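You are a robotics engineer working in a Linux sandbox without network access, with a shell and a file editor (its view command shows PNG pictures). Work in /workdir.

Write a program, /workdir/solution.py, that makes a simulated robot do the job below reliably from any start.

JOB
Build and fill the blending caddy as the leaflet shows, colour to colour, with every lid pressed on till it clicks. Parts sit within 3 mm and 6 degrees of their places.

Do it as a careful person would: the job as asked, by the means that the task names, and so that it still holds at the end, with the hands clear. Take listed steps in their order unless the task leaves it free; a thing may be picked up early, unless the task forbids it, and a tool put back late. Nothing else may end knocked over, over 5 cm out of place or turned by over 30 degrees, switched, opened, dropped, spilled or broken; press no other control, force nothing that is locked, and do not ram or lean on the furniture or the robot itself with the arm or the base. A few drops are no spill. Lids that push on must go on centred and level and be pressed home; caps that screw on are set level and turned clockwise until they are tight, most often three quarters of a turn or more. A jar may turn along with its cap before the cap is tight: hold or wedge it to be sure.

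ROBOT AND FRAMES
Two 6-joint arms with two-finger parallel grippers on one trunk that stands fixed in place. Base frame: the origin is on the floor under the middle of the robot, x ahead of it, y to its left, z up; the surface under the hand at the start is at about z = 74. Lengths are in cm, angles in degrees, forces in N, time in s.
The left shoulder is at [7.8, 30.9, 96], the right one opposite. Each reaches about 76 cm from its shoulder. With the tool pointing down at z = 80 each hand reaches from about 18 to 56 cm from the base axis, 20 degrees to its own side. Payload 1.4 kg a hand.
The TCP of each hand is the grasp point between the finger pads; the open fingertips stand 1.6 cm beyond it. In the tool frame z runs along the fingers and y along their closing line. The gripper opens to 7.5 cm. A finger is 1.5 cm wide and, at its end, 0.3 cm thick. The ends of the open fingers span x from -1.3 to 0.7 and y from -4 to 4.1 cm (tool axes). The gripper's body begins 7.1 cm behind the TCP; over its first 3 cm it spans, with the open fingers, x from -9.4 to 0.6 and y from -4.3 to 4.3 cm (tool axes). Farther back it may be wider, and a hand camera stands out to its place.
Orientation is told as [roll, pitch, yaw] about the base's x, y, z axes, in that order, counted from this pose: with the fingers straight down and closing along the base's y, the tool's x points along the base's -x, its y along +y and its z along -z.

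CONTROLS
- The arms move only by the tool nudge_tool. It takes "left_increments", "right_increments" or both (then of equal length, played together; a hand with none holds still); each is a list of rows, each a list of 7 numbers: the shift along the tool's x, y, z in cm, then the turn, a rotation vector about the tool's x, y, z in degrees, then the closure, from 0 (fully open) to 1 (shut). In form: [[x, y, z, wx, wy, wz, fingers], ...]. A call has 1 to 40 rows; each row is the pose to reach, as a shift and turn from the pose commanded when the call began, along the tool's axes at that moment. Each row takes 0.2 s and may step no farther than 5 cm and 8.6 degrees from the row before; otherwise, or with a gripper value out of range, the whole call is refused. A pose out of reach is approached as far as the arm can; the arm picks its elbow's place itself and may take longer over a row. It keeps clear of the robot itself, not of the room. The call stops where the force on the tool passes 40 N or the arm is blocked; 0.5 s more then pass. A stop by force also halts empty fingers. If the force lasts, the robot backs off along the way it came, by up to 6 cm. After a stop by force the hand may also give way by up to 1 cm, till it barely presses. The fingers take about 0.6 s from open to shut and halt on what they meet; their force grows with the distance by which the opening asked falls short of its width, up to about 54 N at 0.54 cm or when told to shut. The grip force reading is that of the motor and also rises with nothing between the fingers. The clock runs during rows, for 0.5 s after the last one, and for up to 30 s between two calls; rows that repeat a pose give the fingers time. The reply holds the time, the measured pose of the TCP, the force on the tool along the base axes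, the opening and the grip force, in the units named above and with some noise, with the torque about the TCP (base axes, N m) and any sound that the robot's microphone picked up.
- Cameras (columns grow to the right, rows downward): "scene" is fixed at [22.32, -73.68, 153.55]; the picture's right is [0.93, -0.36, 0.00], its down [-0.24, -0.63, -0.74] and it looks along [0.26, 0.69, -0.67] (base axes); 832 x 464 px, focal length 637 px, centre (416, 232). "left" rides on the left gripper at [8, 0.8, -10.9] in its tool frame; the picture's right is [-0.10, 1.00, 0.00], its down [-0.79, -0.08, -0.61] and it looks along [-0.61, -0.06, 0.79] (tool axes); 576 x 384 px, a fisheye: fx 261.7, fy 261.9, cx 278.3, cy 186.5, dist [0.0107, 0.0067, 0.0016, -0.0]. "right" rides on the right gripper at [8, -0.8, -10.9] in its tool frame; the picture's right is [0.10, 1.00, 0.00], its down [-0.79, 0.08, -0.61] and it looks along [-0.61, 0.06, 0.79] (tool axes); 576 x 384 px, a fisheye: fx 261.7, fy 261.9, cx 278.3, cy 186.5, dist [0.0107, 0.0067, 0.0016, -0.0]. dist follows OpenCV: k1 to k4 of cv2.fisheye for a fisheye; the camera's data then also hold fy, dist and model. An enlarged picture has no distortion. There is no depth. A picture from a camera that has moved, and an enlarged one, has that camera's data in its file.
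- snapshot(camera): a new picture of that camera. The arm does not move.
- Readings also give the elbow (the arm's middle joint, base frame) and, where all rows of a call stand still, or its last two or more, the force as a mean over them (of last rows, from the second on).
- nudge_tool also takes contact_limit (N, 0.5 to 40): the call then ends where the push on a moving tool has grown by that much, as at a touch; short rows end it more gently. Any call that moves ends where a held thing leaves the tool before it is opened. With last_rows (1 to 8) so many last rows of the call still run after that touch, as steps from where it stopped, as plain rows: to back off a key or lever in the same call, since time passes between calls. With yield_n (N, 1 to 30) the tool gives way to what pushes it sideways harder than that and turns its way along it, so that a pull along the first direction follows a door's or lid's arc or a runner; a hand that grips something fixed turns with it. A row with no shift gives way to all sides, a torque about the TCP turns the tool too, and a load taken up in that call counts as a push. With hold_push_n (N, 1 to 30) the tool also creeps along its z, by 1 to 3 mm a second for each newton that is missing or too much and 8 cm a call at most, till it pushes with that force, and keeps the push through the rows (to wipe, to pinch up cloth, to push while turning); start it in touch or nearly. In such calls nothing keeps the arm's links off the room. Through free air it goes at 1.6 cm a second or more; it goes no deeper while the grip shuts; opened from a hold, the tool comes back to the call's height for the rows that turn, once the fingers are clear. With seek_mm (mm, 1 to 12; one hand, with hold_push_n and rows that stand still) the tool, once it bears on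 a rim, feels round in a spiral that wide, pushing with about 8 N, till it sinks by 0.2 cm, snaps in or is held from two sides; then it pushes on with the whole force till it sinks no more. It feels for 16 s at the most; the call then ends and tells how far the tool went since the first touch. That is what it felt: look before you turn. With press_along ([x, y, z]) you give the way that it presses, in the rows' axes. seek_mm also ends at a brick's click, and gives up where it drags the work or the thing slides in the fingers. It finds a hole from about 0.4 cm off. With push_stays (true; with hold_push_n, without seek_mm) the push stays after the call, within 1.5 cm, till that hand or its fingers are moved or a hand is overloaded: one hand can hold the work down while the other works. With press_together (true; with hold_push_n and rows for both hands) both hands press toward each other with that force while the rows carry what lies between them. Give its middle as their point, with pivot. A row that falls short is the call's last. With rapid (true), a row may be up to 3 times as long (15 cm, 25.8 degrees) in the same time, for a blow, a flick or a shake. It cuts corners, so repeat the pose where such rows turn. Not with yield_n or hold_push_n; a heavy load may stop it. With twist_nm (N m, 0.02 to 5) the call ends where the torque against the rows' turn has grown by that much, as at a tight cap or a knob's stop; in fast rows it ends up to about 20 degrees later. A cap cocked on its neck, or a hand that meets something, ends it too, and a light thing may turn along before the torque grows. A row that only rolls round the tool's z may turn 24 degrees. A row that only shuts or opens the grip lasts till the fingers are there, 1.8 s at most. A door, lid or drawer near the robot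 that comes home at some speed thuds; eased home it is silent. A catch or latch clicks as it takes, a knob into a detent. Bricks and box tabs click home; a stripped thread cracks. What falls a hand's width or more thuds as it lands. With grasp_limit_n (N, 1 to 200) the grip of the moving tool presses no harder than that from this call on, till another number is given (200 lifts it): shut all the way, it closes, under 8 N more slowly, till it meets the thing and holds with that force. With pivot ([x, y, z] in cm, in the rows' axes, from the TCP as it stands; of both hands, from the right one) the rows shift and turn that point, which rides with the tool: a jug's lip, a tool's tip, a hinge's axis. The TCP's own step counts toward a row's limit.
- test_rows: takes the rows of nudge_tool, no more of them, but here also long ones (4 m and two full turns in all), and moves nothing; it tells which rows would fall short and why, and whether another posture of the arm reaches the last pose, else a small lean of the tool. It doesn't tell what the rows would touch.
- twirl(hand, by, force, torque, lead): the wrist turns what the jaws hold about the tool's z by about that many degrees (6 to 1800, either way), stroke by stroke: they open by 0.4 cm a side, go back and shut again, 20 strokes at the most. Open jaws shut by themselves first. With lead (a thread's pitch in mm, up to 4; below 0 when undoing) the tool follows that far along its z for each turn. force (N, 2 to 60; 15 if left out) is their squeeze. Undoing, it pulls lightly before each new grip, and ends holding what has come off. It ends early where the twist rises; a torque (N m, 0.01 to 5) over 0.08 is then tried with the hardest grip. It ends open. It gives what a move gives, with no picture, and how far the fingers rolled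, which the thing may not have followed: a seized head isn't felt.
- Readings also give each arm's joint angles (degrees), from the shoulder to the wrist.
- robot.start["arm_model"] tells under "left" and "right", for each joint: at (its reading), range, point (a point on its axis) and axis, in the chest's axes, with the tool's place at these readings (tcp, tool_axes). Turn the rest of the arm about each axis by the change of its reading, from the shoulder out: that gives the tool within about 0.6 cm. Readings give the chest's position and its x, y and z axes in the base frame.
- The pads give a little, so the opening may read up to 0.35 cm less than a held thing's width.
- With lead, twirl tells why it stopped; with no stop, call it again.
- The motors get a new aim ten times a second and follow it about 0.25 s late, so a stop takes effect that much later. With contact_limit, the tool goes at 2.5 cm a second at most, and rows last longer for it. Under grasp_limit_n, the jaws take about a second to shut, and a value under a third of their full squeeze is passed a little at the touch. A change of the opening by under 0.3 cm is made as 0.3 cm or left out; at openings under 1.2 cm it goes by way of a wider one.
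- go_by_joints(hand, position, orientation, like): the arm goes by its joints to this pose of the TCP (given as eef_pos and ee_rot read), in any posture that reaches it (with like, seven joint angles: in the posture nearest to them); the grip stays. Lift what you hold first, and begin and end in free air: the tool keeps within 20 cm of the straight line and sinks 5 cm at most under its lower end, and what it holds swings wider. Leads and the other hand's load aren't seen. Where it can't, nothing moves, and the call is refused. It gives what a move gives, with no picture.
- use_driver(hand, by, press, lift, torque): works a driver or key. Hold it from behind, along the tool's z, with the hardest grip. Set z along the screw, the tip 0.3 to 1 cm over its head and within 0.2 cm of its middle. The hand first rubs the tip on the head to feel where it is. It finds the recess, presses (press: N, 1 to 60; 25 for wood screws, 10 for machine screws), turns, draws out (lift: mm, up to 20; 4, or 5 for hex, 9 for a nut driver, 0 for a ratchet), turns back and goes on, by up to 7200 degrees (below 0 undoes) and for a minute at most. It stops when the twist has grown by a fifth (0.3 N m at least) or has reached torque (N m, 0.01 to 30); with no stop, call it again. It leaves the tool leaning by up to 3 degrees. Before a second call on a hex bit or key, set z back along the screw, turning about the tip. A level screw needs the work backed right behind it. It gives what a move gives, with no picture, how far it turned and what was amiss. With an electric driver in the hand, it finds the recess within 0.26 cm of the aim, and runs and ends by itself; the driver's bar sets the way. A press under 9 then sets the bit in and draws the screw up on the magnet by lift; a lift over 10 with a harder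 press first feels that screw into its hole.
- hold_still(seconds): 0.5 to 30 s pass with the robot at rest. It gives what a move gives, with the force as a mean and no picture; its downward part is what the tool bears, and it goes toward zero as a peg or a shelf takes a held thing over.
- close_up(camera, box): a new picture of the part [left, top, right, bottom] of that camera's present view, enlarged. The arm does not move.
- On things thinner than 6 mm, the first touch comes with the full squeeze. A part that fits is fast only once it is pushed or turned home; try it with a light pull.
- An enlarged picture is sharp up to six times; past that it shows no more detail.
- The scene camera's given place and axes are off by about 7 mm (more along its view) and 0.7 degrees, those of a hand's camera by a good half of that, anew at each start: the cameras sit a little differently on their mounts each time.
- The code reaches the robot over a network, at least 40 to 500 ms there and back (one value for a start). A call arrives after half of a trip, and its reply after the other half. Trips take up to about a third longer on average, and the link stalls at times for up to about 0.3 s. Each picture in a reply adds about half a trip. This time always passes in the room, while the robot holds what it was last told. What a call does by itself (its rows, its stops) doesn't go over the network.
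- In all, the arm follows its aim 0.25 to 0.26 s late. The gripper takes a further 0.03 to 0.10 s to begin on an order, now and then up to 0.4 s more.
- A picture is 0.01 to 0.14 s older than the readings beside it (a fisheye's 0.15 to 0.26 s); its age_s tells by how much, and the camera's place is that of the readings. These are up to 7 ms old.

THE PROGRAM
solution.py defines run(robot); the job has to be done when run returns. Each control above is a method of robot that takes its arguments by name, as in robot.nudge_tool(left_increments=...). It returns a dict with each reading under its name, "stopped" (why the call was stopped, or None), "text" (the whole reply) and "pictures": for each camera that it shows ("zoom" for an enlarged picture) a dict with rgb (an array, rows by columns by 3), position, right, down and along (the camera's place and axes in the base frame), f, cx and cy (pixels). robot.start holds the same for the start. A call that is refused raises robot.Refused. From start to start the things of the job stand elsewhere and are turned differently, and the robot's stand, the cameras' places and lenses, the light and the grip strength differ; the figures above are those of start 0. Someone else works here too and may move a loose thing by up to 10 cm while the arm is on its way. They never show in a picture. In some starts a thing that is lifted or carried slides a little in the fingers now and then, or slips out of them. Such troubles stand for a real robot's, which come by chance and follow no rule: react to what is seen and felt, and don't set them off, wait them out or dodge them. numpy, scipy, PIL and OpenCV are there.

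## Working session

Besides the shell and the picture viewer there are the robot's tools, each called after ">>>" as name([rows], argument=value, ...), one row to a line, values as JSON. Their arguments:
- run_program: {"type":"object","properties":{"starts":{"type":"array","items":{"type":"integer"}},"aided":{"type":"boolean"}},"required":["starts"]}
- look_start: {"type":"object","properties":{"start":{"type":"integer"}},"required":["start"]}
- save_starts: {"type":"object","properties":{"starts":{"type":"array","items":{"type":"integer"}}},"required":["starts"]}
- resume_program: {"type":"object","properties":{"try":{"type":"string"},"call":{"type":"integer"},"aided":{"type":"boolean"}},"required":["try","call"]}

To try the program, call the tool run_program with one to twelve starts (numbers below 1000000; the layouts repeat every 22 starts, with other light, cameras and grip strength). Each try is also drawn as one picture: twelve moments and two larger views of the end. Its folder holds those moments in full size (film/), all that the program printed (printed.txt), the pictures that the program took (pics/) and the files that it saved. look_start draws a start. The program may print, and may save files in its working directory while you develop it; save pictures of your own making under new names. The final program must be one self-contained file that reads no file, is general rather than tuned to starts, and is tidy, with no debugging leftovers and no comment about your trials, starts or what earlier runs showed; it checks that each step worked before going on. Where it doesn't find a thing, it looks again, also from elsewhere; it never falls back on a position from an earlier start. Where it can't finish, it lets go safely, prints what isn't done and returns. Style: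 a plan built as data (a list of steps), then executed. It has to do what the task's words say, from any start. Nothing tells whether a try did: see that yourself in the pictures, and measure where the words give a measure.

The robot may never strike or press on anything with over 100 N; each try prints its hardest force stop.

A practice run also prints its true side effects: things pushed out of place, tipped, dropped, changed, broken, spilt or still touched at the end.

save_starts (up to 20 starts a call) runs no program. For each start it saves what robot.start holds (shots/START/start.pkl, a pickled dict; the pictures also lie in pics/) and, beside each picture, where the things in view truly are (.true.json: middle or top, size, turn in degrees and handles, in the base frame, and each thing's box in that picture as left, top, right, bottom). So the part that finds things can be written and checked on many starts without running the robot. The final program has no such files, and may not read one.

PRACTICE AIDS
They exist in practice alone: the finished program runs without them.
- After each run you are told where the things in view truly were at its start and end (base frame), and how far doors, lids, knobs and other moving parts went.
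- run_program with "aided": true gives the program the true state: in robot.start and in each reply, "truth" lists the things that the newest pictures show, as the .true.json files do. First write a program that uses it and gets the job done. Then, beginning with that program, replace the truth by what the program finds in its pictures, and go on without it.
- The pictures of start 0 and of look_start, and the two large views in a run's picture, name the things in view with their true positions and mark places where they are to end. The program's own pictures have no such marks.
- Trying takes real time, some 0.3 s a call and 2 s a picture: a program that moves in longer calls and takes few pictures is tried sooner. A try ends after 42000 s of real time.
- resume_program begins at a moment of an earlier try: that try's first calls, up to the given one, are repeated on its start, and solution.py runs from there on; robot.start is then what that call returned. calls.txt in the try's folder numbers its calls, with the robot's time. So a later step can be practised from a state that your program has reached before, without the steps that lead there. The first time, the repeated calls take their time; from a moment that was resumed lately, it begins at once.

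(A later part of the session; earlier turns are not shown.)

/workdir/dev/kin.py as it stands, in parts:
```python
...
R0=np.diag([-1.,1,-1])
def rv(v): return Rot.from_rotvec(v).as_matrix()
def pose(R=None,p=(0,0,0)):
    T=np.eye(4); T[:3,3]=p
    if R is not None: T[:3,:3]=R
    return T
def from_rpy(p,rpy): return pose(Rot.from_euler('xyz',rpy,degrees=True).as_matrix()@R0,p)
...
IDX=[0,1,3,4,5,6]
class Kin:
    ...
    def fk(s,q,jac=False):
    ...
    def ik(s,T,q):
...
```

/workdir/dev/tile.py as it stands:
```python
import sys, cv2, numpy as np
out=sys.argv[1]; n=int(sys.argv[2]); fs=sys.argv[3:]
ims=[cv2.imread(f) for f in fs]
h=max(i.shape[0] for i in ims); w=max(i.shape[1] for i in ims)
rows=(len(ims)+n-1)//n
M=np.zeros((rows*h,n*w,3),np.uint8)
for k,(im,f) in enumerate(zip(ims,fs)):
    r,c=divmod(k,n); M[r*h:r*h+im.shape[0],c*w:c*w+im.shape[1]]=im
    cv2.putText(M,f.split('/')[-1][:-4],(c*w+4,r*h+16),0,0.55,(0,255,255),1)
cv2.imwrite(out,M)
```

>>> run_program(starts=[5], aided=true)

```text
start 5: the program crashed; ended at 117 s after 223 calls; force stops 0; side effects: none; picture: runs/006_start5/film.png
truly, at the start (base frame, cm): caddy base middle [39.7, 11.2, 75.0], turned -86.0 degrees; pink ink cube middle [31.9, 32.1, 75.9], turned -50.0 degrees; pink mini blender middle [45.8, -28.2, 80.0], turned -105.0 degrees; orange ink cube middle [26.3, 43.6, 75.9], turned 69.0 degrees; orange mini blender middle [49.4, -14.9, 80.0], turned -105.0 degrees; yellow ink cube middle [39.6, 35.1, 75.9], turned 71.0 degrees; yellow mini blender middle [44.6, -32.7, 80.0], turned -105.0 degrees; teal ink cube middle [36.6, 51.5, 75.9], turned 101.0 degrees; teal mini blender middle [48.2, -19.3, 80.0], turned -105.0 degrees; purple ink cube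 middle [35.6, 40.8, 75.9], turned 63.0 degrees; purple mini blender middle [47.0, -23.8, 80.0], turned -105.0 degrees; wooden upright middle [39.9, -15.6, 79.3], turned -105.0 degrees; wooden upright middle [36.8, -27.2, 79.3], turned -105.0 degrees; tool rail middle [30.3, -19.2, 76.2], turned -105.0 degrees; pink lid middle [50.3, 31.6, 75.4], turned -147.0 degrees; orange lid middle [42.5, 27.9, 75.4], turned 84.0 degrees
truly, at the end (base frame, cm): caddy base middle [39.7, 11.2, 75.0], turned -86.0 degrees; pink ink cube middle [31.9, 32.1, 75.9], turned -50.0 degrees; pink mini blender middle [45.8, -28.2, 80.0], turned -105.0 degrees; orange ink cube middle [26.3, 43.6, 75.9], turned 69.0 degrees; orange mini blender middle [49.4, -14.9, 80.0], turned -105.0 degrees; yellow ink cube middle [39.6, 35.1, 75.9], turned 71.0 degrees; yellow mini blender middle [44.6, -32.7, 80.0], turned -105.0 degrees; teal ink cube middle [36.6, 51.5, 75.9], turned 101.0 degrees; teal mini blender middle [48.2, -19.3, 80.0], turned -105.0 degrees; purple ink cube middle [35.6, 40.8, 75.9], turned 63.0 degrees; purple mini blender middle [47.0, -23.8, 80.0], turned -105.0 degrees; wooden upright middle [39.9, -15.6, 79.3], turned -105.0 degrees; wooden upright middle [36.8, -27.2, 79.3], turned -105.0 degrees; tool rail middle [30.3, -19.2, 76.2], turned -105.0 degrees; pink lid middle [50.3, 31.6, 75.4], turned -147.0 degrees; orange lid middle [42.5, 27.9, 75.4], turned 84.0 degrees
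d
14 0.9776098728179932 None
refused it found no way there; nothing moved
refused it found no way there; nothing moved
refused it found no way there; nothing moved
refused it found no way there; nothing moved
refused it found no way there; nothing moved
refused it found no way there; nothing moved
refused it found no way there; nothing moved
15 0.9967586994171143 None
refused it found no way there; nothing moved
16 0.8198189735412598 None
refused it found no way there; nothing moved
17 0.8032183647155762 None
refused it found no way there; nothing moved
refused it found no way there; nothing moved
18 1.049299955368042 None
refused it found no way there; nothing moved
refused it found no way there; nothing moved
refused it found no way there; nothing moved
refused it found no way there; nothing moved
refused it found no way there; nothing moved
refused it found no way there; nothing moved
refused it found no way there; nothing moved
refused it found no way there; nothing moved
refused it found no way there; nothing moved
refused it found no way there; nothing moved
19 1.1045336723327637 None
refused it found no way there; nothing moved
refused it found no way there; nothing moved
20 0.7999796867370605 None
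refused it found no way there; nothing moved
refused it found no way there; nothing moved
refused it found no way there; nothing moved
21 0.9473915100097656 None
22 1.0908331871032715 None
refused it found no way there; nothing moved
refused it found no way there; nothing moved
refused it found no way there; nothing moved
refused it found no way there; nothing moved
refused it found no way there; nothing moved
refused it found no way there; nothing moved
refused it found no way there; nothing moved
refused it found no way there; nothing moved
23 1.0036885738372803 None
Traceback (most recent call last):
  File "solution.py", line 61, in run
    robot.go_by_joints(hand=h,position=list(p+[-5,0,8]),orientation=list(to_rpy(T)))
    ~~~~~~~~~~~~~~~~~~^^^^^^^^^^^^^^^^^^^^^^^^^^^^^^^^^^^^^^^^^^^^^^^^^^^^^^^^^^^^^^
Refused: it found no way there; nothing moved
```

```bash
cd /workdir; cat > dev/arm0.py <<'EOF'

def inv(T): return pose(T[:3,:3].T,-T[:3,:3].T@T[:3,3])
def logr(R): return Rot.from_matrix(R).as_rotvec()
class Arm0:
    def __init__(s,robot,h):
        s.r=robot; s.h=h; s.K=Kin(robot.start['arm_model'][h]); s.read(robot.start); s.C=s.T.copy(); s.g=0.
    def read(s,r):
        s.last=r; s.T=from_rpy(r[s.h+'_eef_pos'],r[s.h+'_ee_rot']); s.q=np.radians(np.array(r[s.h+'_joint angles'])[IDX])
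    def play(s,Ts,**kw):
        for k in range(0,len(Ts),40):
            I=inv(s.C); rows=[]
            for T in Ts[k:k+40]:
                D=I@T; rows.append([float(x) for x in (*D[:3,3],*np.degrees(logr(D[:3,:3])),s.g)])
            r=s.r.nudge_tool(**{s.h+'_increments':rows},**kw); s.read(r); s.C=T.copy()
            if r['stopped']: print('STOP',r['stopped']); s.C=s.T.copy(); break
        return r
    def goq(s,q,hold=3):
        q0,_=s.K.ik(s.C,s.q); n=1
        while True:
            Ts=[s.K.fk(q0+(q-q0)*i/n) for i in range(n+1)]
            if all(np.linalg.norm(a[:3,3]-b[:3,3])<3 and np.linalg.norm(logr(a[:3,:3].T@b[:3,:3]))<0.13 for a,b in zip(Ts,Ts[1:])): break
            n+=1
        return s.play(Ts[1:]+[Ts[-1]]*hold)
    def go(s,T,hold=3):
        q,e=s.K.ik(T,np.radians([0,40,70,60,90,0])); assert e<0.01
        return s.goq(q,hold)
    def line(s,d,step=1.,hold=0,**kw):
        n=max(1,int(np.ceil(np.linalg.norm(d)/step)))
        Ts=[pose(None,np.array(d)*i/n)@s.C for i in range(1,n+1)]
        return s.play(Ts+[Ts[-1]]*hold,**kw)
    def park(s): s.goq(np.radians([-30,5,100,70,90,0]))
EOF
cat > dev/exp2.py <<'EOF'

import pickle, time, os
def run(robot):
    log=[]
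    A={h:Arm0(robot,h) for h in('left','right')}
    base=[t for t in robot.start['truth'] if t['name']=='caddy base'][0]
    B=pose(rv([0,0,np.radians(base['yaw'])]),base['centre'])
    rng=np.random.default_rng(0)
    for a in A.values(): a.park()
    for h in ('right','left'):
        sh=np.array([6,30 if h=='left' else -30]); n=0; K=A[h].K
        while n<30:
            yaw=rng.uniform(-100,100); p=B[:3,3]+[rng.uniform(-7,7),rng.uniform(-9,9),rng.uniform(6,15)]
            a=np.arctan2(*(p[:2]-sh)[::-1]); tilt=np.radians(rng.uniform(-5,25))
            if h=='right': p[2]=max(p[2],87)
            T=pose(rv(np.array([np.sin(a),-np.cos(a),0])*tilt)@rv([0,0,a+np.radians(yaw)])@R0,p)
            q,e=K.ik(T,np.radians([0,40,70,60,90,0]))
            if e>0.01 or np.min(np.r_[q-K.lim[:,0],K.lim[:,1]-q])<0.05 or q[2]<0.5: continue
            r=A[h].goq(q,5)
            z=robot.close_up(camera=h,box=[110,20,450,300])
            log.append((h,T,{k:v for k,v in r.items() if k!='pictures'},z['pictures']['zoom'])); n+=1
        A[h].park()
    pickle.dump(log,open('log.pkl','wb'))
    p=(B@[0,-2.6,1,1])[:3]; a=A['left']; a.g=1
    a.go(from_rpy(p+[0,0,5],[0,0,-90]))
    r=a.line([0,0,-6],0.3,contact_limit=6); print(r['text'])
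    robot.snapshot(camera='left')
    r=a.line([0,0,0.2],hold=2); print(r['left_eef_pos'],r['left_wrist_force'])
    for k in range(4):
        r=a.line([3,0,0],0.5); print(r['left_eef_pos'],r['left_wrist_force'],r['stopped'])
    r=a.line([0,0,8])
    robot.snapshot(camera='scene')
EOF
cat dev/kin.py dev/arm0.py dev/exp2.py > solution.py
```

```text
(no output)
```

>>> run_program(starts=[5], aided=true)

```text
start 5: the program ran to its end; ended at 293 s after 134 calls; force stops 0; side effects: none; picture: runs/007_start5/film.png
truly, at the start (base frame, cm): caddy base middle [39.7, 11.2, 75.0], turned -86.0 degrees; pink ink cube middle [31.9, 32.1, 75.9], turned -50.0 degrees; pink mini blender middle [45.8, -28.2, 80.0], turned -105.0 degrees; orange ink cube middle [26.3, 43.6, 75.9], turned 69.0 degrees; orange mini blender middle [49.4, -14.9, 80.0], turned -105.0 degrees; yellow ink cube middle [39.6, 35.1, 75.9], turned 71.0 degrees; yellow mini blender middle [44.6, -32.7, 80.0], turned -105.0 degrees; teal ink cube middle [36.6, 51.5, 75.9], turned 101.0 degrees; teal mini blender middle [48.2, -19.3, 80.0], turned -105.0 degrees; purple ink cube middle [35.6, 40.8, 75.9], turned 63.0 degrees; purple mini blender middle [47.0, -23.8, 80.0], turned -105.0 degrees; wooden upright middle [39.9, -15.6, 79.3], turned -105.0 degrees; wooden upright middle [36.8, -27.2, 79.3], turned -105.0 degrees; tool rail middle [30.3, -19.2, 76.2], turned -105.0 degrees; pink lid middle [50.3, 31.6, 75.4], turned -147.0 degrees; orange lid middle [42.5, 27.9, 75.4], turned 84.0 degrees
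truly, at the end (base frame, cm): caddy base middle [41.1, 11.4, 75.0], turned -86.0 degrees; pink ink cube middle [31.9, 32.1, 75.9], turned -50.0 degrees; pink mini blender middle [45.8, -28.2, 80.0], turned -105.0 degrees; orange ink cube middle [26.3, 43.6, 75.9], turned 69.0 degrees; orange mini blender middle [49.4, -14.9, 80.0], turned -105.0 degrees; yellow ink cube middle [39.6, 35.1, 75.9], turned 71.0 degrees; yellow mini blender middle [44.6, -32.7, 80.0], turned -105.0 degrees; teal mini blender middle [48.2, -19.3, 80.0], turned -105.0 degrees; purple ink cube middle [35.6, 40.8, 75.9], turned 63.0 degrees; purple mini blender middle [47.0, -23.8, 80.0], turned -105.0 degrees; wooden upright middle [39.9, -15.6, 79.3], turned -105.0 degrees; wooden upright middle [36.8, -27.2, 79.3], turned -105.0 degrees; tool rail middle [30.3, -19.2, 76.2], turned -105.0 degrees; pink lid middle [50.3, 31.6, 75.4], turned -147.0 degrees; orange lid middle [42.5, 27.9, 75.4], turned 84.0 degrees; yellow lid middle [25.7, 37.4, 75.4], turned -157.0 degrees
STOP stopped in row 16 (left hand): the force on the tool changed by as much as was asked; the commanded pose now lies on the row's line, as far along as the tool got
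t: 280.8
left_eef_pos: [36.96, 10.95, 77.05]
left_ee_rot: [-0.2, 0.1, -89.3]
left_wrist_force: [-1.1, 0.5, 1.3]
left_wrist_torque: [0.0, -0.01, 0.02]
left_finger_gap: 0.0
left_grasp_force: 44.3
left_joint angles: [37.1, 39.7, 0.0, 101.3, 39.2, 90.0, -52.3]
left_elbow: [21.01, 18.61, 116.31]
right_eef_pos: [29.42, -43.75, 97.42]
right_ee_rot: [-0.3, -5.0, -29.7]
right_wrist_force: [0.1, 0.1, -0.3]
right_wrist_torque: [-0.01, 0.03, -0.01]
right_finger_gap: 7.49
right_grasp_force: 0.0
right_joint angles: [-30.2, 4.9, 0.0, 100.1, 70.0, 90.3, -0.5]
right_elbow: [9.69, -32.1, 122.29]
left joints allow a turn about the tool's z of: [60.0, -180.0]
chest position: [0.01, 0.02, 96.0]
chest axes: [[1.0, 0.0, 0.0], [0.0, 1.0, 0.0], [0.0, 0.0, 1.0]]
stopped in row 16 (left hand): the force on the tool changed by as much as was asked; the commanded pose now lies on the row's line, as far along as the tool got
[37.04, 10.96, 77.09] [-0.9, 0.0, 0.6]
[38.58, 10.92, 77.34] [-5.4, -0.7, 2.1] None
[39.56, 11.13, 77.5] [-9.9, -0.4, 3.1] None
[44.78, 11.17, 77.6] [-5.5, 1.7, 4.1] None
[48.11, 10.99, 77.6] [-5.5, 0.3, 3.3] None
```

```bash
cd /workdir; ls runs/007_start5/pics | tail -5; cd runs/007_start5/pics; python3 /workdir/dev/tile.py /workdir/dev/t.png 3 001_zoom.png 002_zoom.png 003_zoom.png 031_zoom.png 032_zoom.png 061_left.png
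```

```text
153_zoom.png
157_left.json
157_left.png
165_scene.json
165_scene.png[ WARN:0@0.006] global loadsave.cpp:275 findDecoder imread_('001_zoom.png'): can't open/read file: check file path/integrity
[ WARN:0@0.006] global loadsave.cpp:275 findDecoder imread_('002_zoom.png'): can't open/read file: check file path/integrity
[ WARN:0@0.007] global loadsave.cpp:275 findDecoder imread_('003_zoom.png'): can't open/read file: check file path/integrity
[ WARN:0@0.007] global loadsave.cpp:275 findDecoder imread_('031_zoom.png'): can't open/read file: check file path/integrity
[ WARN:0@0.015] global loadsave.cpp:275 findDecoder imread_('061_left.png'): can't open/read file: check file path/integrity
Traceback (most recent call last):
  File "/workdir/dev/tile.py", line 4, in <module>
    h=max(i.shape[0] for i in ims); w=max(i.shape[1] for i in ims)
  File "/workdir/dev/tile.py", line 4, in <genexpr>
    h=max(i.shape[0] for i in ims); w=max(i.shape[1] for i in ims)
          ^^^^^^^
AttributeError: 'NoneType' object has no attribute 'shape'
```

View /workdir/dev/t.png

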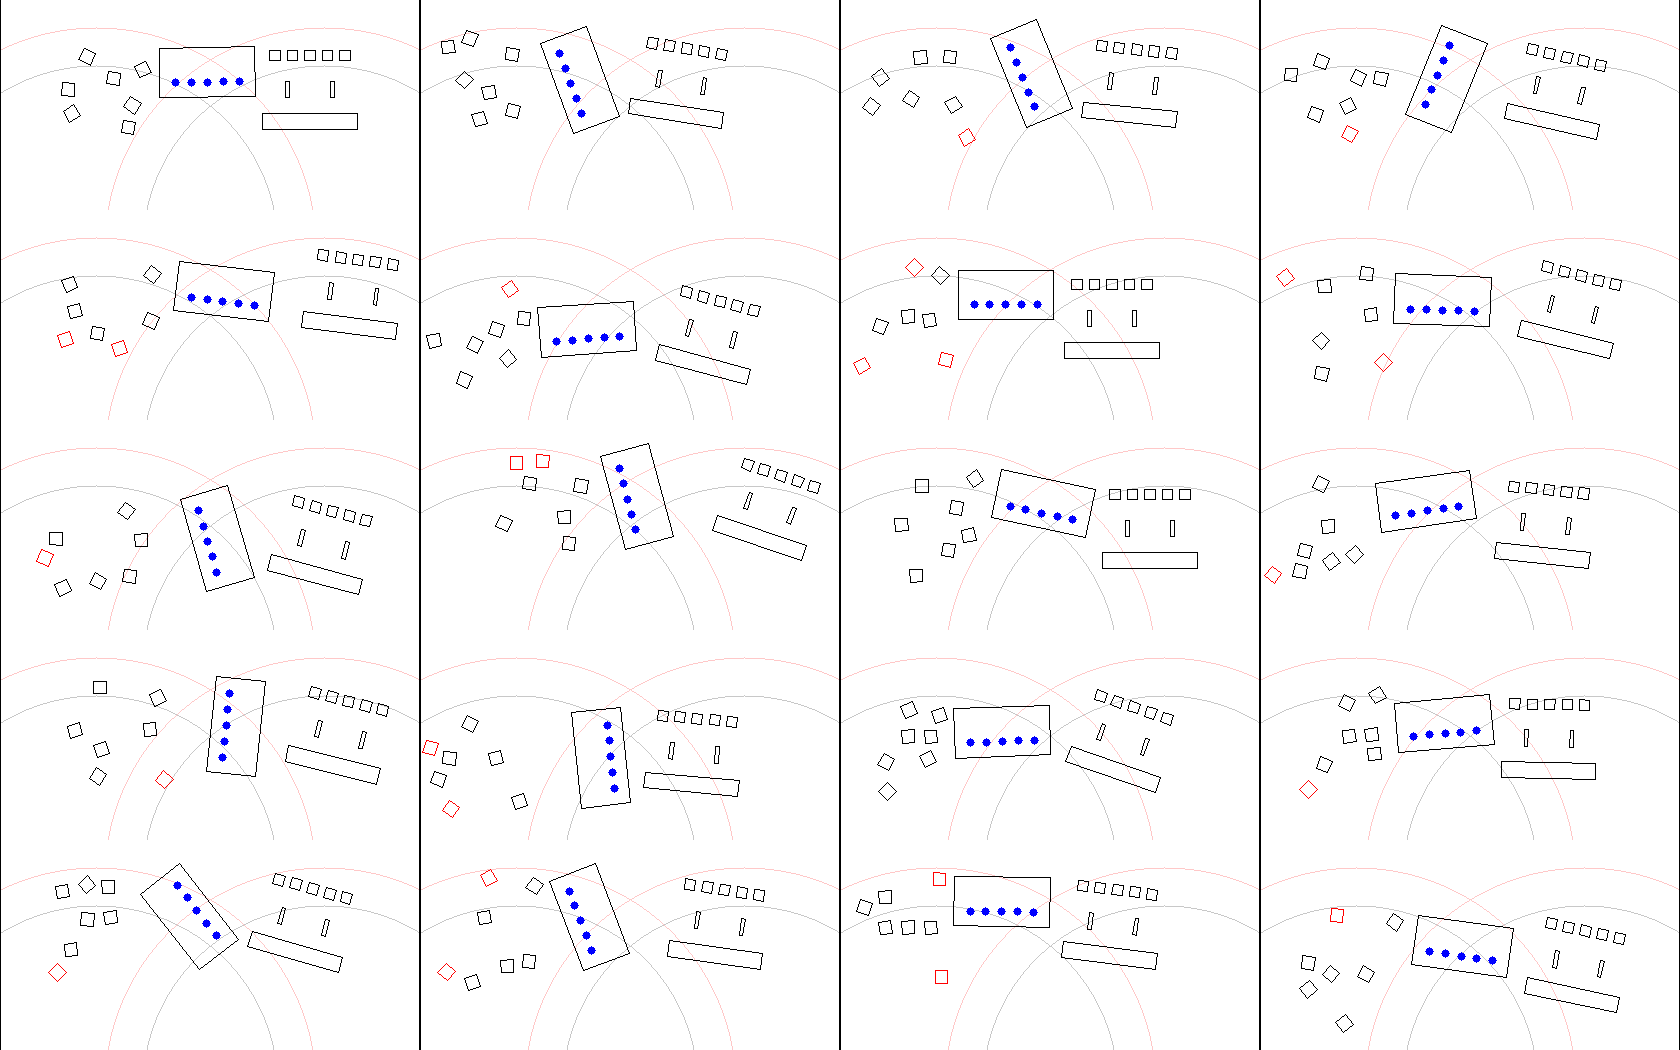

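```bash
cd /workdir/runs/007_start5/pics; rm /workdir/dev/t.png; f=($(ls *zoom.png)); python3 /workdir/dev/tile.py /workdir/dev/t.png 3 ${f[0]} ${f[1]} ${f[2]} ${f[30]} ${f[31]} 157_left.png
```

```text
(no output)
```

View /workdir/dev/t.png

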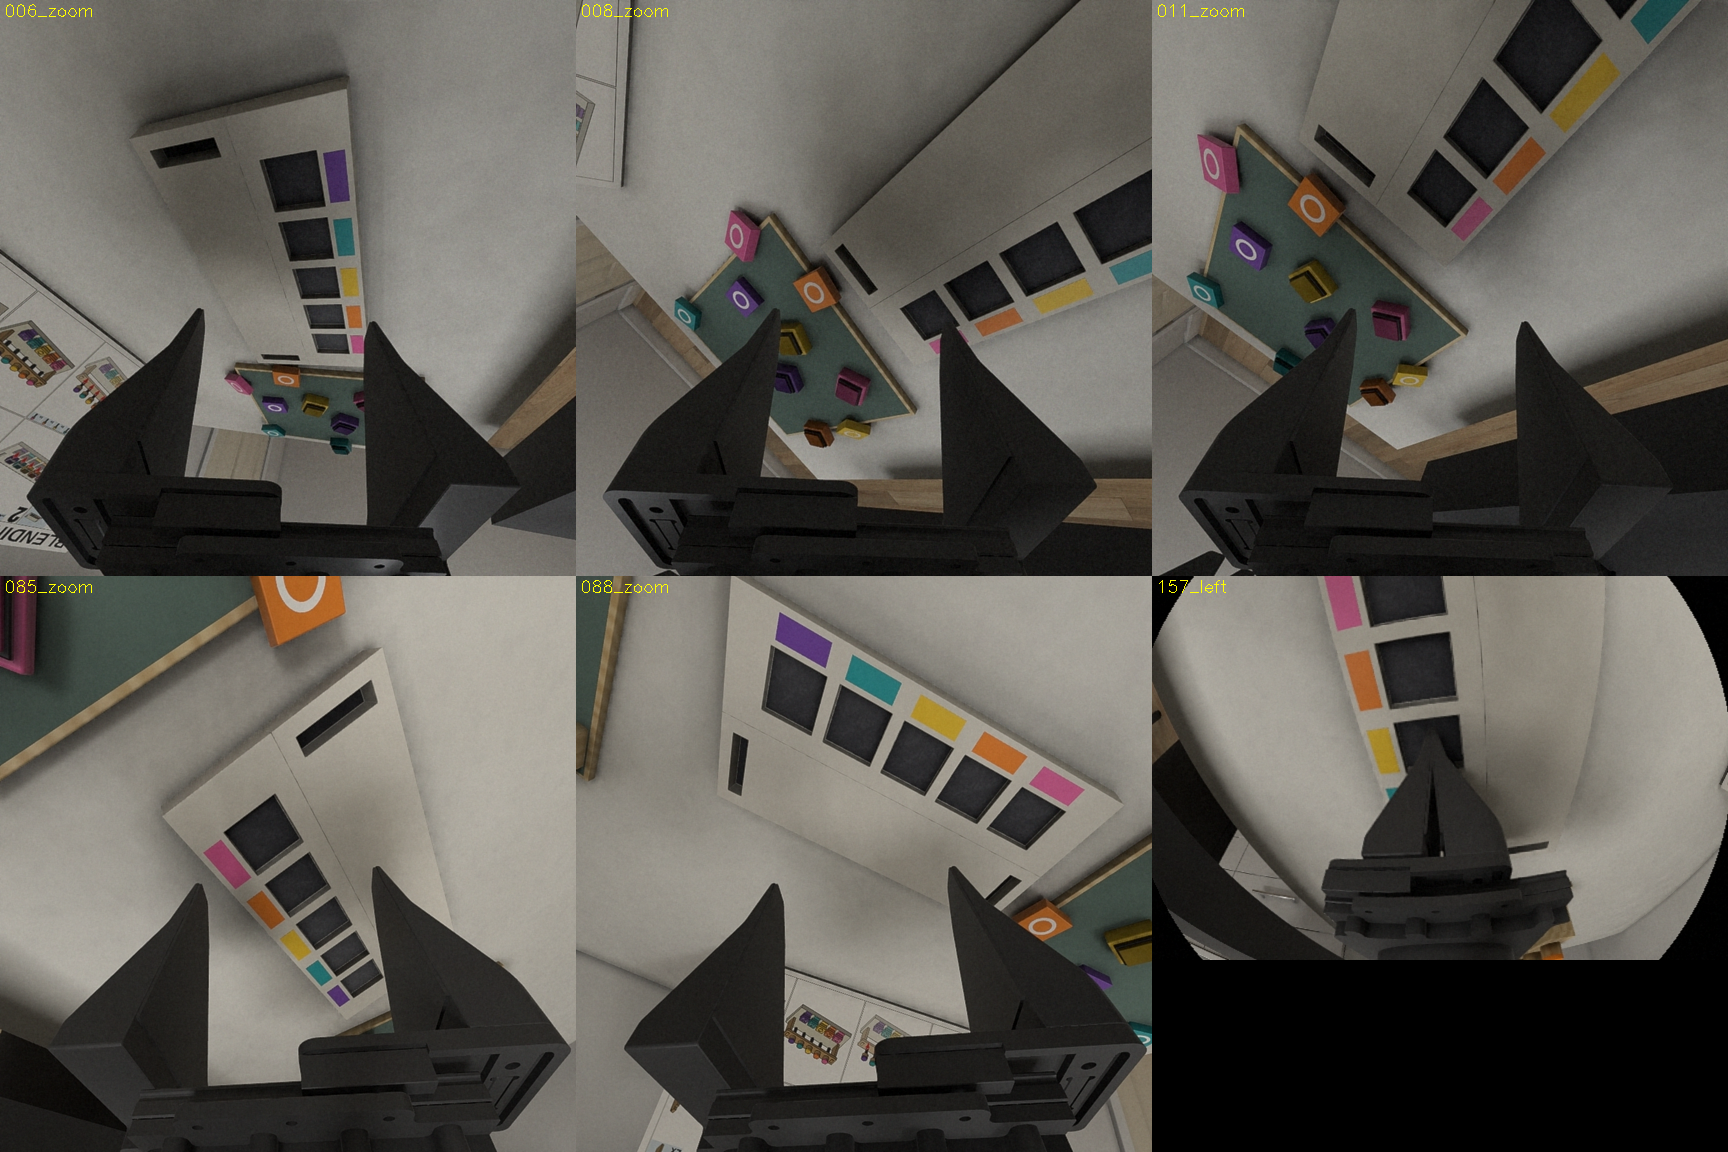

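```bash
cd /workdir; cat > dev/rect.py <<'EOF'
import json, numpy as np, cv2,sys
d='runs/003_start15/pics/'
def top(n,z,c0,yaw,w,h,k=50):
    c=json.load(open(d+n+'.json')); im=cv2.imread(d+n+'.png')
    uu,vv=np.meshgrid(np.arange(int(w*k)),np.arange(int(h*k)))
    x=uu/k-w/2; y=h/2-vv/k; a=np.radians(yaw)
    P=np.stack([c0[0]+x*np.cos(a)-y*np.sin(a),c0[1]+x*np.sin(a)+y*np.cos(a),z+0*x],-1)-c['position']
    zz=P@np.array(c['along']); u=(P@np.array(c['right']))/zz*c['f']+c['cx']; v=(P@np.array(c['down']))/zz*c['f']+c['cy']
    return cv2.remap(im,u.astype('f4'),v.astype('f4'),cv2.INTER_CUBIC)
im=top('013_zoom',76,(46.4,6.8),-85,32,20)
g=im.astype(float).mean(2)
cv2.imwrite('dev/t.png',im)
m=((g<75)|(im.max(2).astype(int)-im.min(2)>50)).astype('u1')
m=cv2.morphologyEx(m,cv2.MORPH_OPEN,np.ones((5,5)))
for c in cv2.findContours(m,cv2.RETR_EXTERNAL,cv2.CHAIN_APPROX_NONE)[0]:
    (x,y),(w,h),a=cv2.minAreaRect(c)
    if w*h>3000: print(np.round([x/50-16,10-y/50,w/50,h/50,a],2))
EOF
python3 dev/rect.py
```

```text
[ 7.73 -7.67  1.06  2.86 90.  ]
[ 3.51 -7.68  1.12  2.9  90.  ]
[-9.08 -7.67  1.22  3.   90.  ]
[-0.68 -7.68  1.28  3.08 90.  ]
[-4.88 -7.67  1.3   3.08 90.  ]
[ 7.7  -5.19  3.14  3.4  90.  ]
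[-8.96 -5.17  3.2   3.14  0.  ]
[ 3.52 -5.08  3.4   3.36  0.  ]
[-0.67 -5.08  3.4   3.39  0.38]
[-4.86 -5.07  3.38  3.4  90.  ]
[-9.06 -5.06  3.36  3.4  90.  ]
[15.57 -1.53  2.14  0.82 90.  ]
[12.15 -2.96 11.96  0.5  90.  ]
[10.51  1.04  1.06  4.4   0.  ]
[-11.81   1.09   1.08   4.42   0.36]
[13.89 -2.08 15.8   4.18 90.  ]
[-1.078e+01  1.000e-02  1.998e+01  1.044e+01  9.000e+01]
```

View /workdir/dev/t.png

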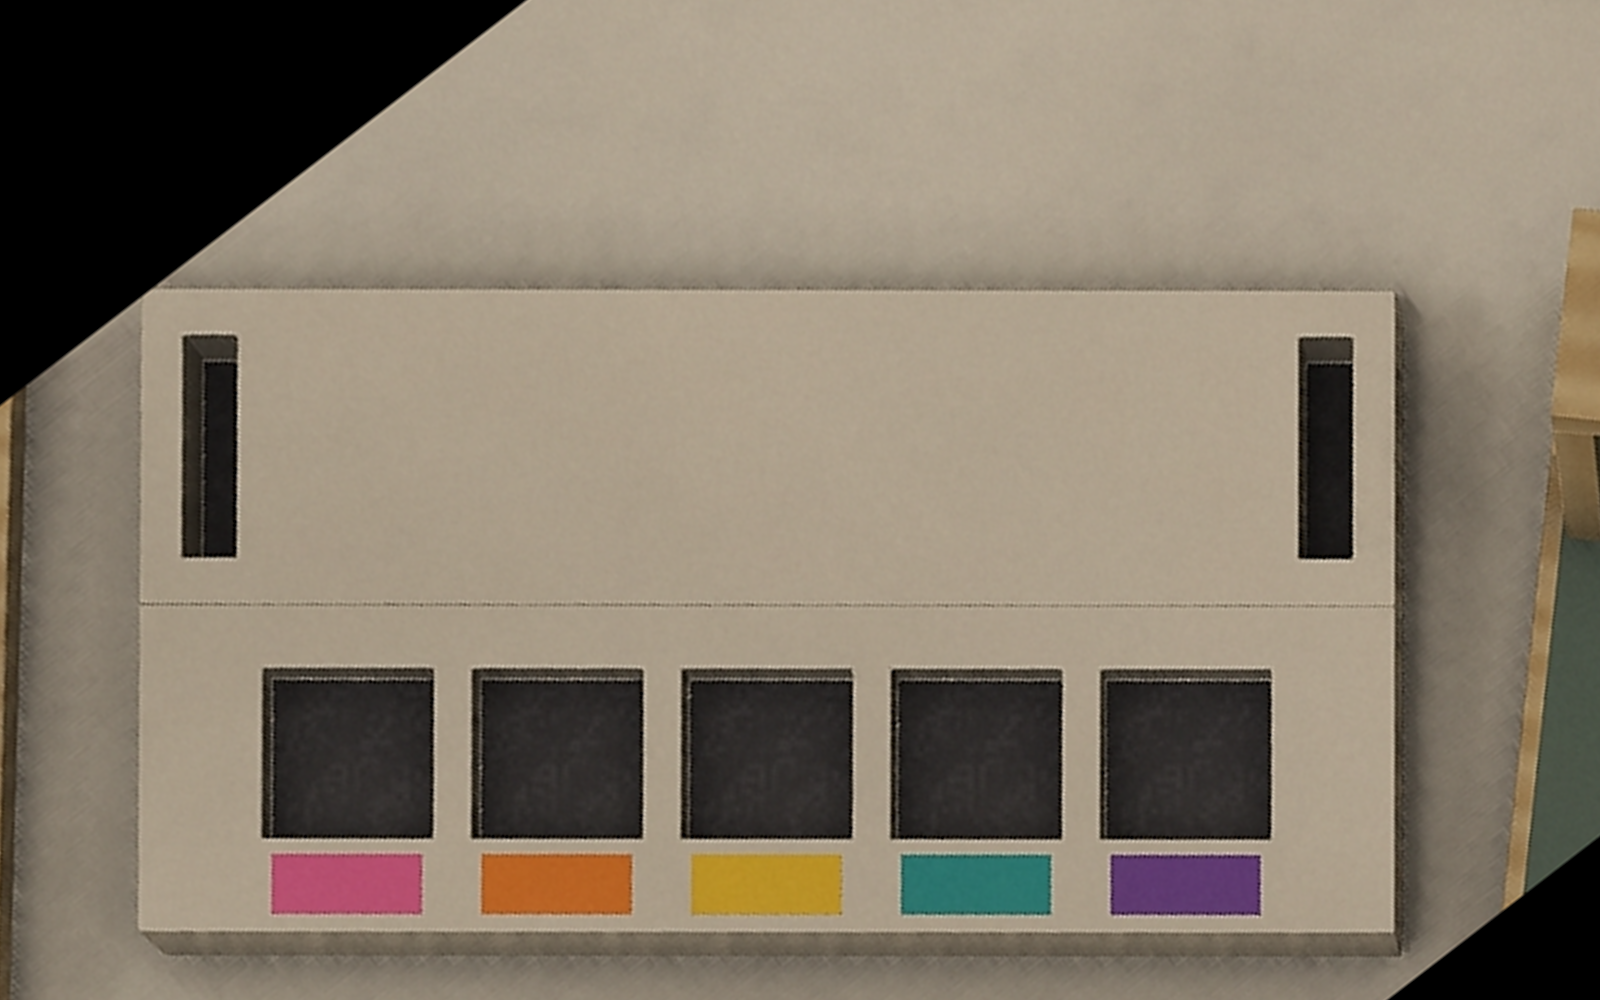

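```bash
mkdir -p /workdir/src; cd /workdir; cat > dev/v0.py <<'EOF'
import numpy as np, cv2, pickle, sys
sys.path.insert(0,'/workdir/dev')
from kin import *
def inv(T): return pose(T[:3,:3].T,-T[:3,:3].T@T[:3,3])
def logr(R): return Rot.from_matrix(R).as_rotvec()
def app(T,P): return P@T[:3,:3].T+T[:3,3]
def unit(v): return v/np.maximum(np.linalg.norm(v,axis=-1,keepdims=True),1e-12)
def campose(p):
    U,_,V=np.linalg.svd(np.array([p['right'],p['down'],p['along']]).T); return pose(U@V,p['position'])
class View:
    def __init__(s,p,T=None):
        s.T=campose(p) if T is None else T; s.f=p['f']; s.c=np.array([p['cx'],p['cy']])-.5
        s.rgb=p['rgb']; s.img=cv2.GaussianBlur(p['rgb'].astype('f4')/255,(0,0),0.8); s.h,s.w=s.img.shape[:2]
    def proj(s,P):
        p=(P-s.T[:3,3])@s.T[:3,:3]; return p[...,:2]/np.maximum(p[...,2:],1e-3)*s.f+s.c
    def at(s,uv): return cv2.remap(s.img,uv[...,0].astype('f4'),uv[...,1].astype('f4'),cv2.INTER_LINEAR,borderMode=cv2.BORDER_REPLICATE)
def rect(cx,cy,w,h,z,step=0.25):
    c=np.array([[-1,-1],[1,-1],[1,1],[-1,1],[-1,-1]])*[w/2,h/2]+[cx,cy]; P=[];D=[]
    for a,b,L in zip(c,c[1:],(w,h,w,h)):
        n=max(2,int(round(L,1)/step)); t=(np.arange(n)+1)/(n+1)
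        P.append(np.c_[a+t[:,None]*(b-a),np.full(n,z)]); D.append(np.tile(np.r_[unit(b-a),0],(n,1)))
    return np.vstack(P),np.vstack(D)
def edges(v,P,D,L):
    uv=v.proj(P); t=unit(v.proj(P+0.01*D)-uv); n=np.c_[t[:,1],-t[:,0]]
    s=np.arange(-L-2,L+3)
    pr=sum(v.at(uv[:,None]+s[None,:,None]*n[:,None]+k*t[:,None]) for k in(-2,0,2))/3
    g=np.linalg.norm(pr[:,2:]-pr[:,:-2],axis=2)/2
    a,b,c=g[:,:-2],g[:,1:-1],g[:,2:]
    pk=(b>a)&(b>=c); off=np.where(pk,0.5*(a-c)/np.minimum(a-2*b+c,-1e-9),0)
    st=np.where(pk,b/(pr[:,2:-2].mean(2)+0.1),0)
    return uv,n,s[2:-2]+off,st
def jac(v,P,n,c):
    R=v.T[:3,:3]; p=(P-v.T[:3,3])@R
    g=(np.c_[n,-(n*p[:,:2]).sum(1)/p[:,2]]*v.f/p[:,2:])@R.T
    return np.c_[g,np.cross(P-c,g)]
def moved(T,d): return pose(rv(d[3:])@T[:3,:3],T[:3,3]+d[:3])
EOF
cat > dev/c1.py <<'EOF'
from v0 import *
np.set_printoptions(precision=3,suppress=True,linewidth=180)
log=pickle.load(open('/workdir/runs/007_start5/log.pkl','rb'))
B=pose(rv([0,0,np.radians(-86)]),[39.7,11.2,76])
p0=np.array([4.2,-2.9,3.44,3.44,-5.55,3.0,1.2,11.2,3.3,1.1,4.5,13.0,0.])
names='pitch py pw ph ly lw lh sx sy sw sh H lz'.split()
def model(p):
    out=[]
    for k in range(-2,3):
        for a,b in ((rect(k*p0[0],p0[1],p0[2],p0[3],0),(k*p[0],p[1],p[2]/p0[2],p[3]/p0[3],0)),(rect(k*p0[0],p0[4],p0[5],p0[6],0),(k*p[0],p[4],p[5]/p0[5],p[6]/p0[6],p[12]))): out.append((a,b))
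    for k in(-1,1): out.append((rect(k*p0[7],p0[8],p0[9],p0[10],0),(k*p[7],p[8],p[9]/p0[9],p[10]/p0[10],0)))
    out.append((rect(0,0,25.2,13,0,0.5),(0,0,1,p[11]/13,0)))
    P=np.vstack([(a[0]-a[0].mean(0))*[b[2],b[3],1]+[b[0],b[1],b[4]] for a,b in out]); D=np.vstack([a[1] for a,b in out])
    return P,D
P0,D0=model(p0)
rng=np.random.default_rng(0)
def gmask(v):
    g=v.img.max(2); m=(g<0.22).astype('u1'); n,l=cv2.connectedComponents(m); 
    return cv2.dilate(np.isin(l,np.setdiff1d(l[-1],[0])).astype('u1'),np.ones((15,15)))
def fit(v,T,sig):
    m=gmask(v)
    for L,sc in ((40,4),(20,2.5),(10,1.5),(5,1),(4,.6)):
        P=app(T,P0); uv=v.proj(P); ok=(uv>5).all(1)&(uv<570).all(1); i=np.where(ok)[0]; i=i[m[uv[i,1].astype(int),uv[i,0].astype(int)]==0]
        P=P[i]; uv,n,s,st=edges(v,P,D0[i]@T[:3,:3].T,L); J=jac(v,P,n,v.T[:3,3]); w=np.clip(st/0.08,0,1)*(st>0.015)
        d=np.zeros(6)
        if L>10:
            G=cv2.GaussianBlur(w.astype('f4'),(0,1),sc); C=np.diag(sig**2)*(L/40)**2
            for it in range(6):
                X=rng.multivariate_normal(d,C,600); S=G[np.arange(len(P)),np.clip(np.round(X@J.T).astype(int)+L,0,2*L)].sum(1); e=X[np.argsort(-S)[:30]]; d=e.mean(0); C=np.cov(e.T)*1.5+C*0.05
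        for it in range(6):
            r=s-(J@d)[:,None]; k=(w*np.exp(-r**2/(2*(2*sc)**2))).argmax(1); a=np.arange(len(P)); r=r[a,k]; W=w[a,k]/(1+(r/sc)**2)**2
            d=d+np.linalg.solve((J*W[:,None]).T@J+np.diag(0.1/sig**2),(J*W[:,None]).T@r)
        c=v.T[:3,3]; T=pose(rv(d[3:]),c+d[:3]-rv(d[3:])@c)@T
    return T,(i,uv+n*s[a,k][:,None],n,W),np.mean(np.abs(r)<1),np.median(np.abs(r))
res=[]
for j,(h,C,r,p) in enumerate(log):
    v=View(p); best=max((fit(v,B,np.array([.7,.7,.7,.04,.04,.04])) for _ in range(3)),key=lambda x:x[1][3].sum())
    T,obs,q,med=best
    Tc=B@inv(T)@v.T; E=inv(v.T)@Tc
    print(j,h,len(obs[0]),round(q,2),round(med,2),E[:3,3],np.degrees(logr(E[:3,:3])))
    res.append((h,r,v.T,Tc,obs,q,v.f,v.c))
pickle.dump(res,open('/workdir/dev/c1.pkl','wb'))
# dimensions
A=np.zeros((13,13)); b=np.zeros(13); dP=[(model(p0+1e-3*e)[0]-P0)/1e-3 for e in np.eye(13)]
for (h,r,T0,Tc,(i,m,n,W),q,f,c),l in zip(res,log):
    if q<0.7: continue
    v=View(l[3],Tc); P=app(B,P0[i]); J=jac(v,P,n,Tc[:3,3]); rr=((m-v.proj(P))*n).sum(1)
    K=np.array([(J[:,:3]*(x[i]@B[:3,:3].T)).sum(1) for x in dP]).T; w=np.sqrt(W)[:,None]
    Q,_=np.linalg.qr(J*w); K=K*w; K-=Q@(Q.T@K); A+=K.T@K; b+=K.T@(rr*w[:,0])
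print(dict(zip(names,np.round(p0+np.linalg.solve(A,b),3))))
EOF
cd dev; time python3 c1.py
```

```text
0 right 575 0.98 0.08 [ 0.569 -0.342  0.095] [-1.676 -0.324 -1.92 ]
1 right 422 0.53 0.81 [ 1.812 -0.799 -1.751] [ 0.12  -0.877 -1.949]
2 right 378 0.99 0.12 [0.208 0.358 0.573] [-0.218 -0.886 -2.443]
3 right 390 0.97 0.13 [-0.825 -1.293 -0.609] [-0.553  2.723  0.292]
4 right 658 1.0 0.1 [ 0.581 -0.281  0.306] [-1.328 -0.585 -2.1  ]
5 right 580 0.61 0.37 [ 2.317 -1.095 -1.792] [ 0.001 -1.032 -2.161]
6 right 493 0.97 0.09 [ 0.338 -1.273 -0.089] [-2.531  0.799 -1.008]
7 right 451 0.98 0.12 [-0.023  0.475  0.115] [ 0.18  -1.008 -2.431]
8 right 467 0.6 0.36 [ 2.56  -0.218 -1.426] [ 0.161 -1.168 -2.184]
9 right 420 0.99 0.08 [ 0.695 -0.421  0.392] [-1.262 -0.231 -2.015]
10 right 430 0.97 0.17 [-0.184  0.318  0.437] [ 0.346 -0.656 -1.928]
11 right 533 1.0 0.08 [-0.949 -1.134 -0.517] [-0.412  2.936  0.654]
12 right 613 0.99 0.11 [ 0.242 -1.101 -0.266] [-2.191  0.897 -0.775]
13 right 263 0.7 0.4 [0.112 0.282 0.242] [1.697 0.355 0.099]
14 right 583 1.0 0.12 [0.239 0.204 0.244] [-0.029 -1.311 -2.307]
15 right 601 0.98 0.1 [-0.26  -1.211 -0.723] [-1.563  2.37  -0.286]
16 right 567 0.99 0.12 [ 0.49  -0.513 -0.044] [-1.882 -0.004 -1.737]
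17 right 629 1.0 0.08 [-0.38  -1.493 -0.342] [-1.719  2.383  0.238]
18 right 529 1.0 0.12 [-0.019  0.42   0.15 ] [ 0.427 -1.17  -2.267]
19 right 446 1.0 0.11 [ 0.625 -0.597  0.231] [-1.537 -0.551 -2.043]
20 right 371 0.99 0.07 [ 0.702 -0.496  0.215] [-1.423  0.203 -1.86 ]
21 right 476 0.57 0.63 [-0.675  0.619  0.542] [2.381 1.737 0.999]
22 right 439 1.0 0.1 [ 0.31  -0.204  0.095] [-0.877 -0.84  -2.025]
23 right 449 0.99 0.14 [-0.069  0.4    0.117] [ 0.669 -1.219 -2.126]
24 right 635 0.97 0.13 [ 0.281 -1.191 -0.022] [-2.23   0.683 -0.886]
25 right 588 0.99 0.11 [0.113 0.317 0.381] [ 0.096 -1.117 -2.448]
26 right 516 1.0 0.09 [-0.576 -1.052 -0.747] [-1.15   2.657  0.144]
27 right 589 0.98 0.11 [-0.689 -1.208 -0.741] [-0.881  2.689  0.051]
28 right 628 0.98 0.09 [ 0.504 -0.978 -0.147] [-2.226  0.765 -1.161]
29 right 526 0.99 0.08 [ 0.539 -0.184  0.442] [-1.054 -0.992 -2.146]
30 left 579 1.0 0.12 [-0.449  0.001  0.224] [ 0.191  0.22  -0.448]
31 left 596 1.0 0.09 [-0.128  0.205  0.374] [0.029 0.752 0.128]
32 left 400 1.0 0.11 [-0.148  0.253  0.39 ] [0.152 0.791 0.054]
33 left 402 1.0 0.1 [-0.305 -0.128  0.156] [ 0.387  0.129 -0.759]
34 left 316 1.0 0.1 [-0.284 -0.091  0.198] [ 0.423  0.061 -0.48 ]
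35 left 404 0.98 0.08 [-0.253  0.305  0.539] [ 0.143  0.707 -0.047]
36 left 312 1.0 0.11 [-0.324  0.289  0.426] [0.352 0.962 0.066]
37 left 332 1.0 0.13 [-0.45   0.582  0.501] [ 0.803  1.27  -0.1  ]
38 left 502 0.98 0.13 [-0.075  0.133  0.278] [ 0.542  0.573 -0.368]
39 left 524 1.0 0.1 [-0.155  0.223  0.228] [ 0.528  0.374 -0.16 ]
40 left 546 1.0 0.07 [-0.176 -0.004  0.199] [ 0.45   0.459 -0.389]
41 left 478 0.98 0.1 [-0.115  0.094  0.219] [0.656 0.498 0.041]
42 left 594 0.99 0.11 [-0.196  0.164  0.314] [ 0.279  0.622 -0.015]
43 left 521 1.0 0.08 [-0.218  0.283  0.394] [ 0.072  0.659 -0.105]
44 left 363 1.0 0.09 [-0.188  0.211  0.366] [ 0.451  0.838 -0.034]
45 left 202 1.0 0.08 [-0.097  0.219  0.267] [ 0.743  0.694 -0.074]
46 left 386 0.94 0.14 [-0.075  0.282  0.593] [-0.064  1.027  0.161]
47 left 474 0.96 0.12 [0.009 0.122 0.291] [ 0.499  0.84  -0.051]
48 left 450 1.0 0.09 [-0.319 -0.06   0.195] [ 0.283  0.743 -0.342]
49 left 510 1.0 0.08 [-0.19   0.281  0.37 ] [0.352 0.666 0.035]
50 left 440 0.99 0.1 [-0.214 -0.067  0.141] [ 0.481  0.466 -0.417]
51 left 643 1.0 0.08 [-0.141  0.139  0.324] [0.374 0.656 0.179]
52 left 538 0.98 0.08 [-0.235 -0.026  0.167] [ 0.629  0.385 -0.442]
53 left 588 1.0 0.07 [-0.195  0.021  0.203] [ 0.388  0.277 -0.413]
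54 left 433 0.99 0.11 [-0.271 -0.071  0.098] [ 0.117  0.48  -0.62 ]
55 left 646 0.97 0.12 [-0.239  0.069  0.219] [ 0.477  0.257 -0.165]
56 left 638 1.0 0.06 [-0.218  0.205  0.251] [ 0.308  0.487 -0.058]
57 left 474 1.0 0.1 [-0.242  0.264  0.442] [ 0.201  0.626 -0.077]
58 left 332 0.96 0.16 [-0.098 -0.051  0.129] [ 0.711  0.178 -0.639]
59 left 634 1.0 0.07 [-0.109  0.179  0.432] [0.339 0.819 0.153]
{'pitch': np.float64(4.203), 'py': np.float64(-2.895), 'pw': np.float64(3.431), 'ph': np.float64(3.431), 'ly': np.float64(-5.545), 'lw': np.float64(3.007), 'lh': np.float64(1.202), 'sx': np.float64(11.211), 'sy': np.float64(3.308), 'sw': np.float64(1.086), 'sh': np.float64(4.486), 'H': np.float64(12.984), 'lz': np.float64(0.03)}
real	0m8.770s
user	0m16.896s
sys	0m0.248s
```

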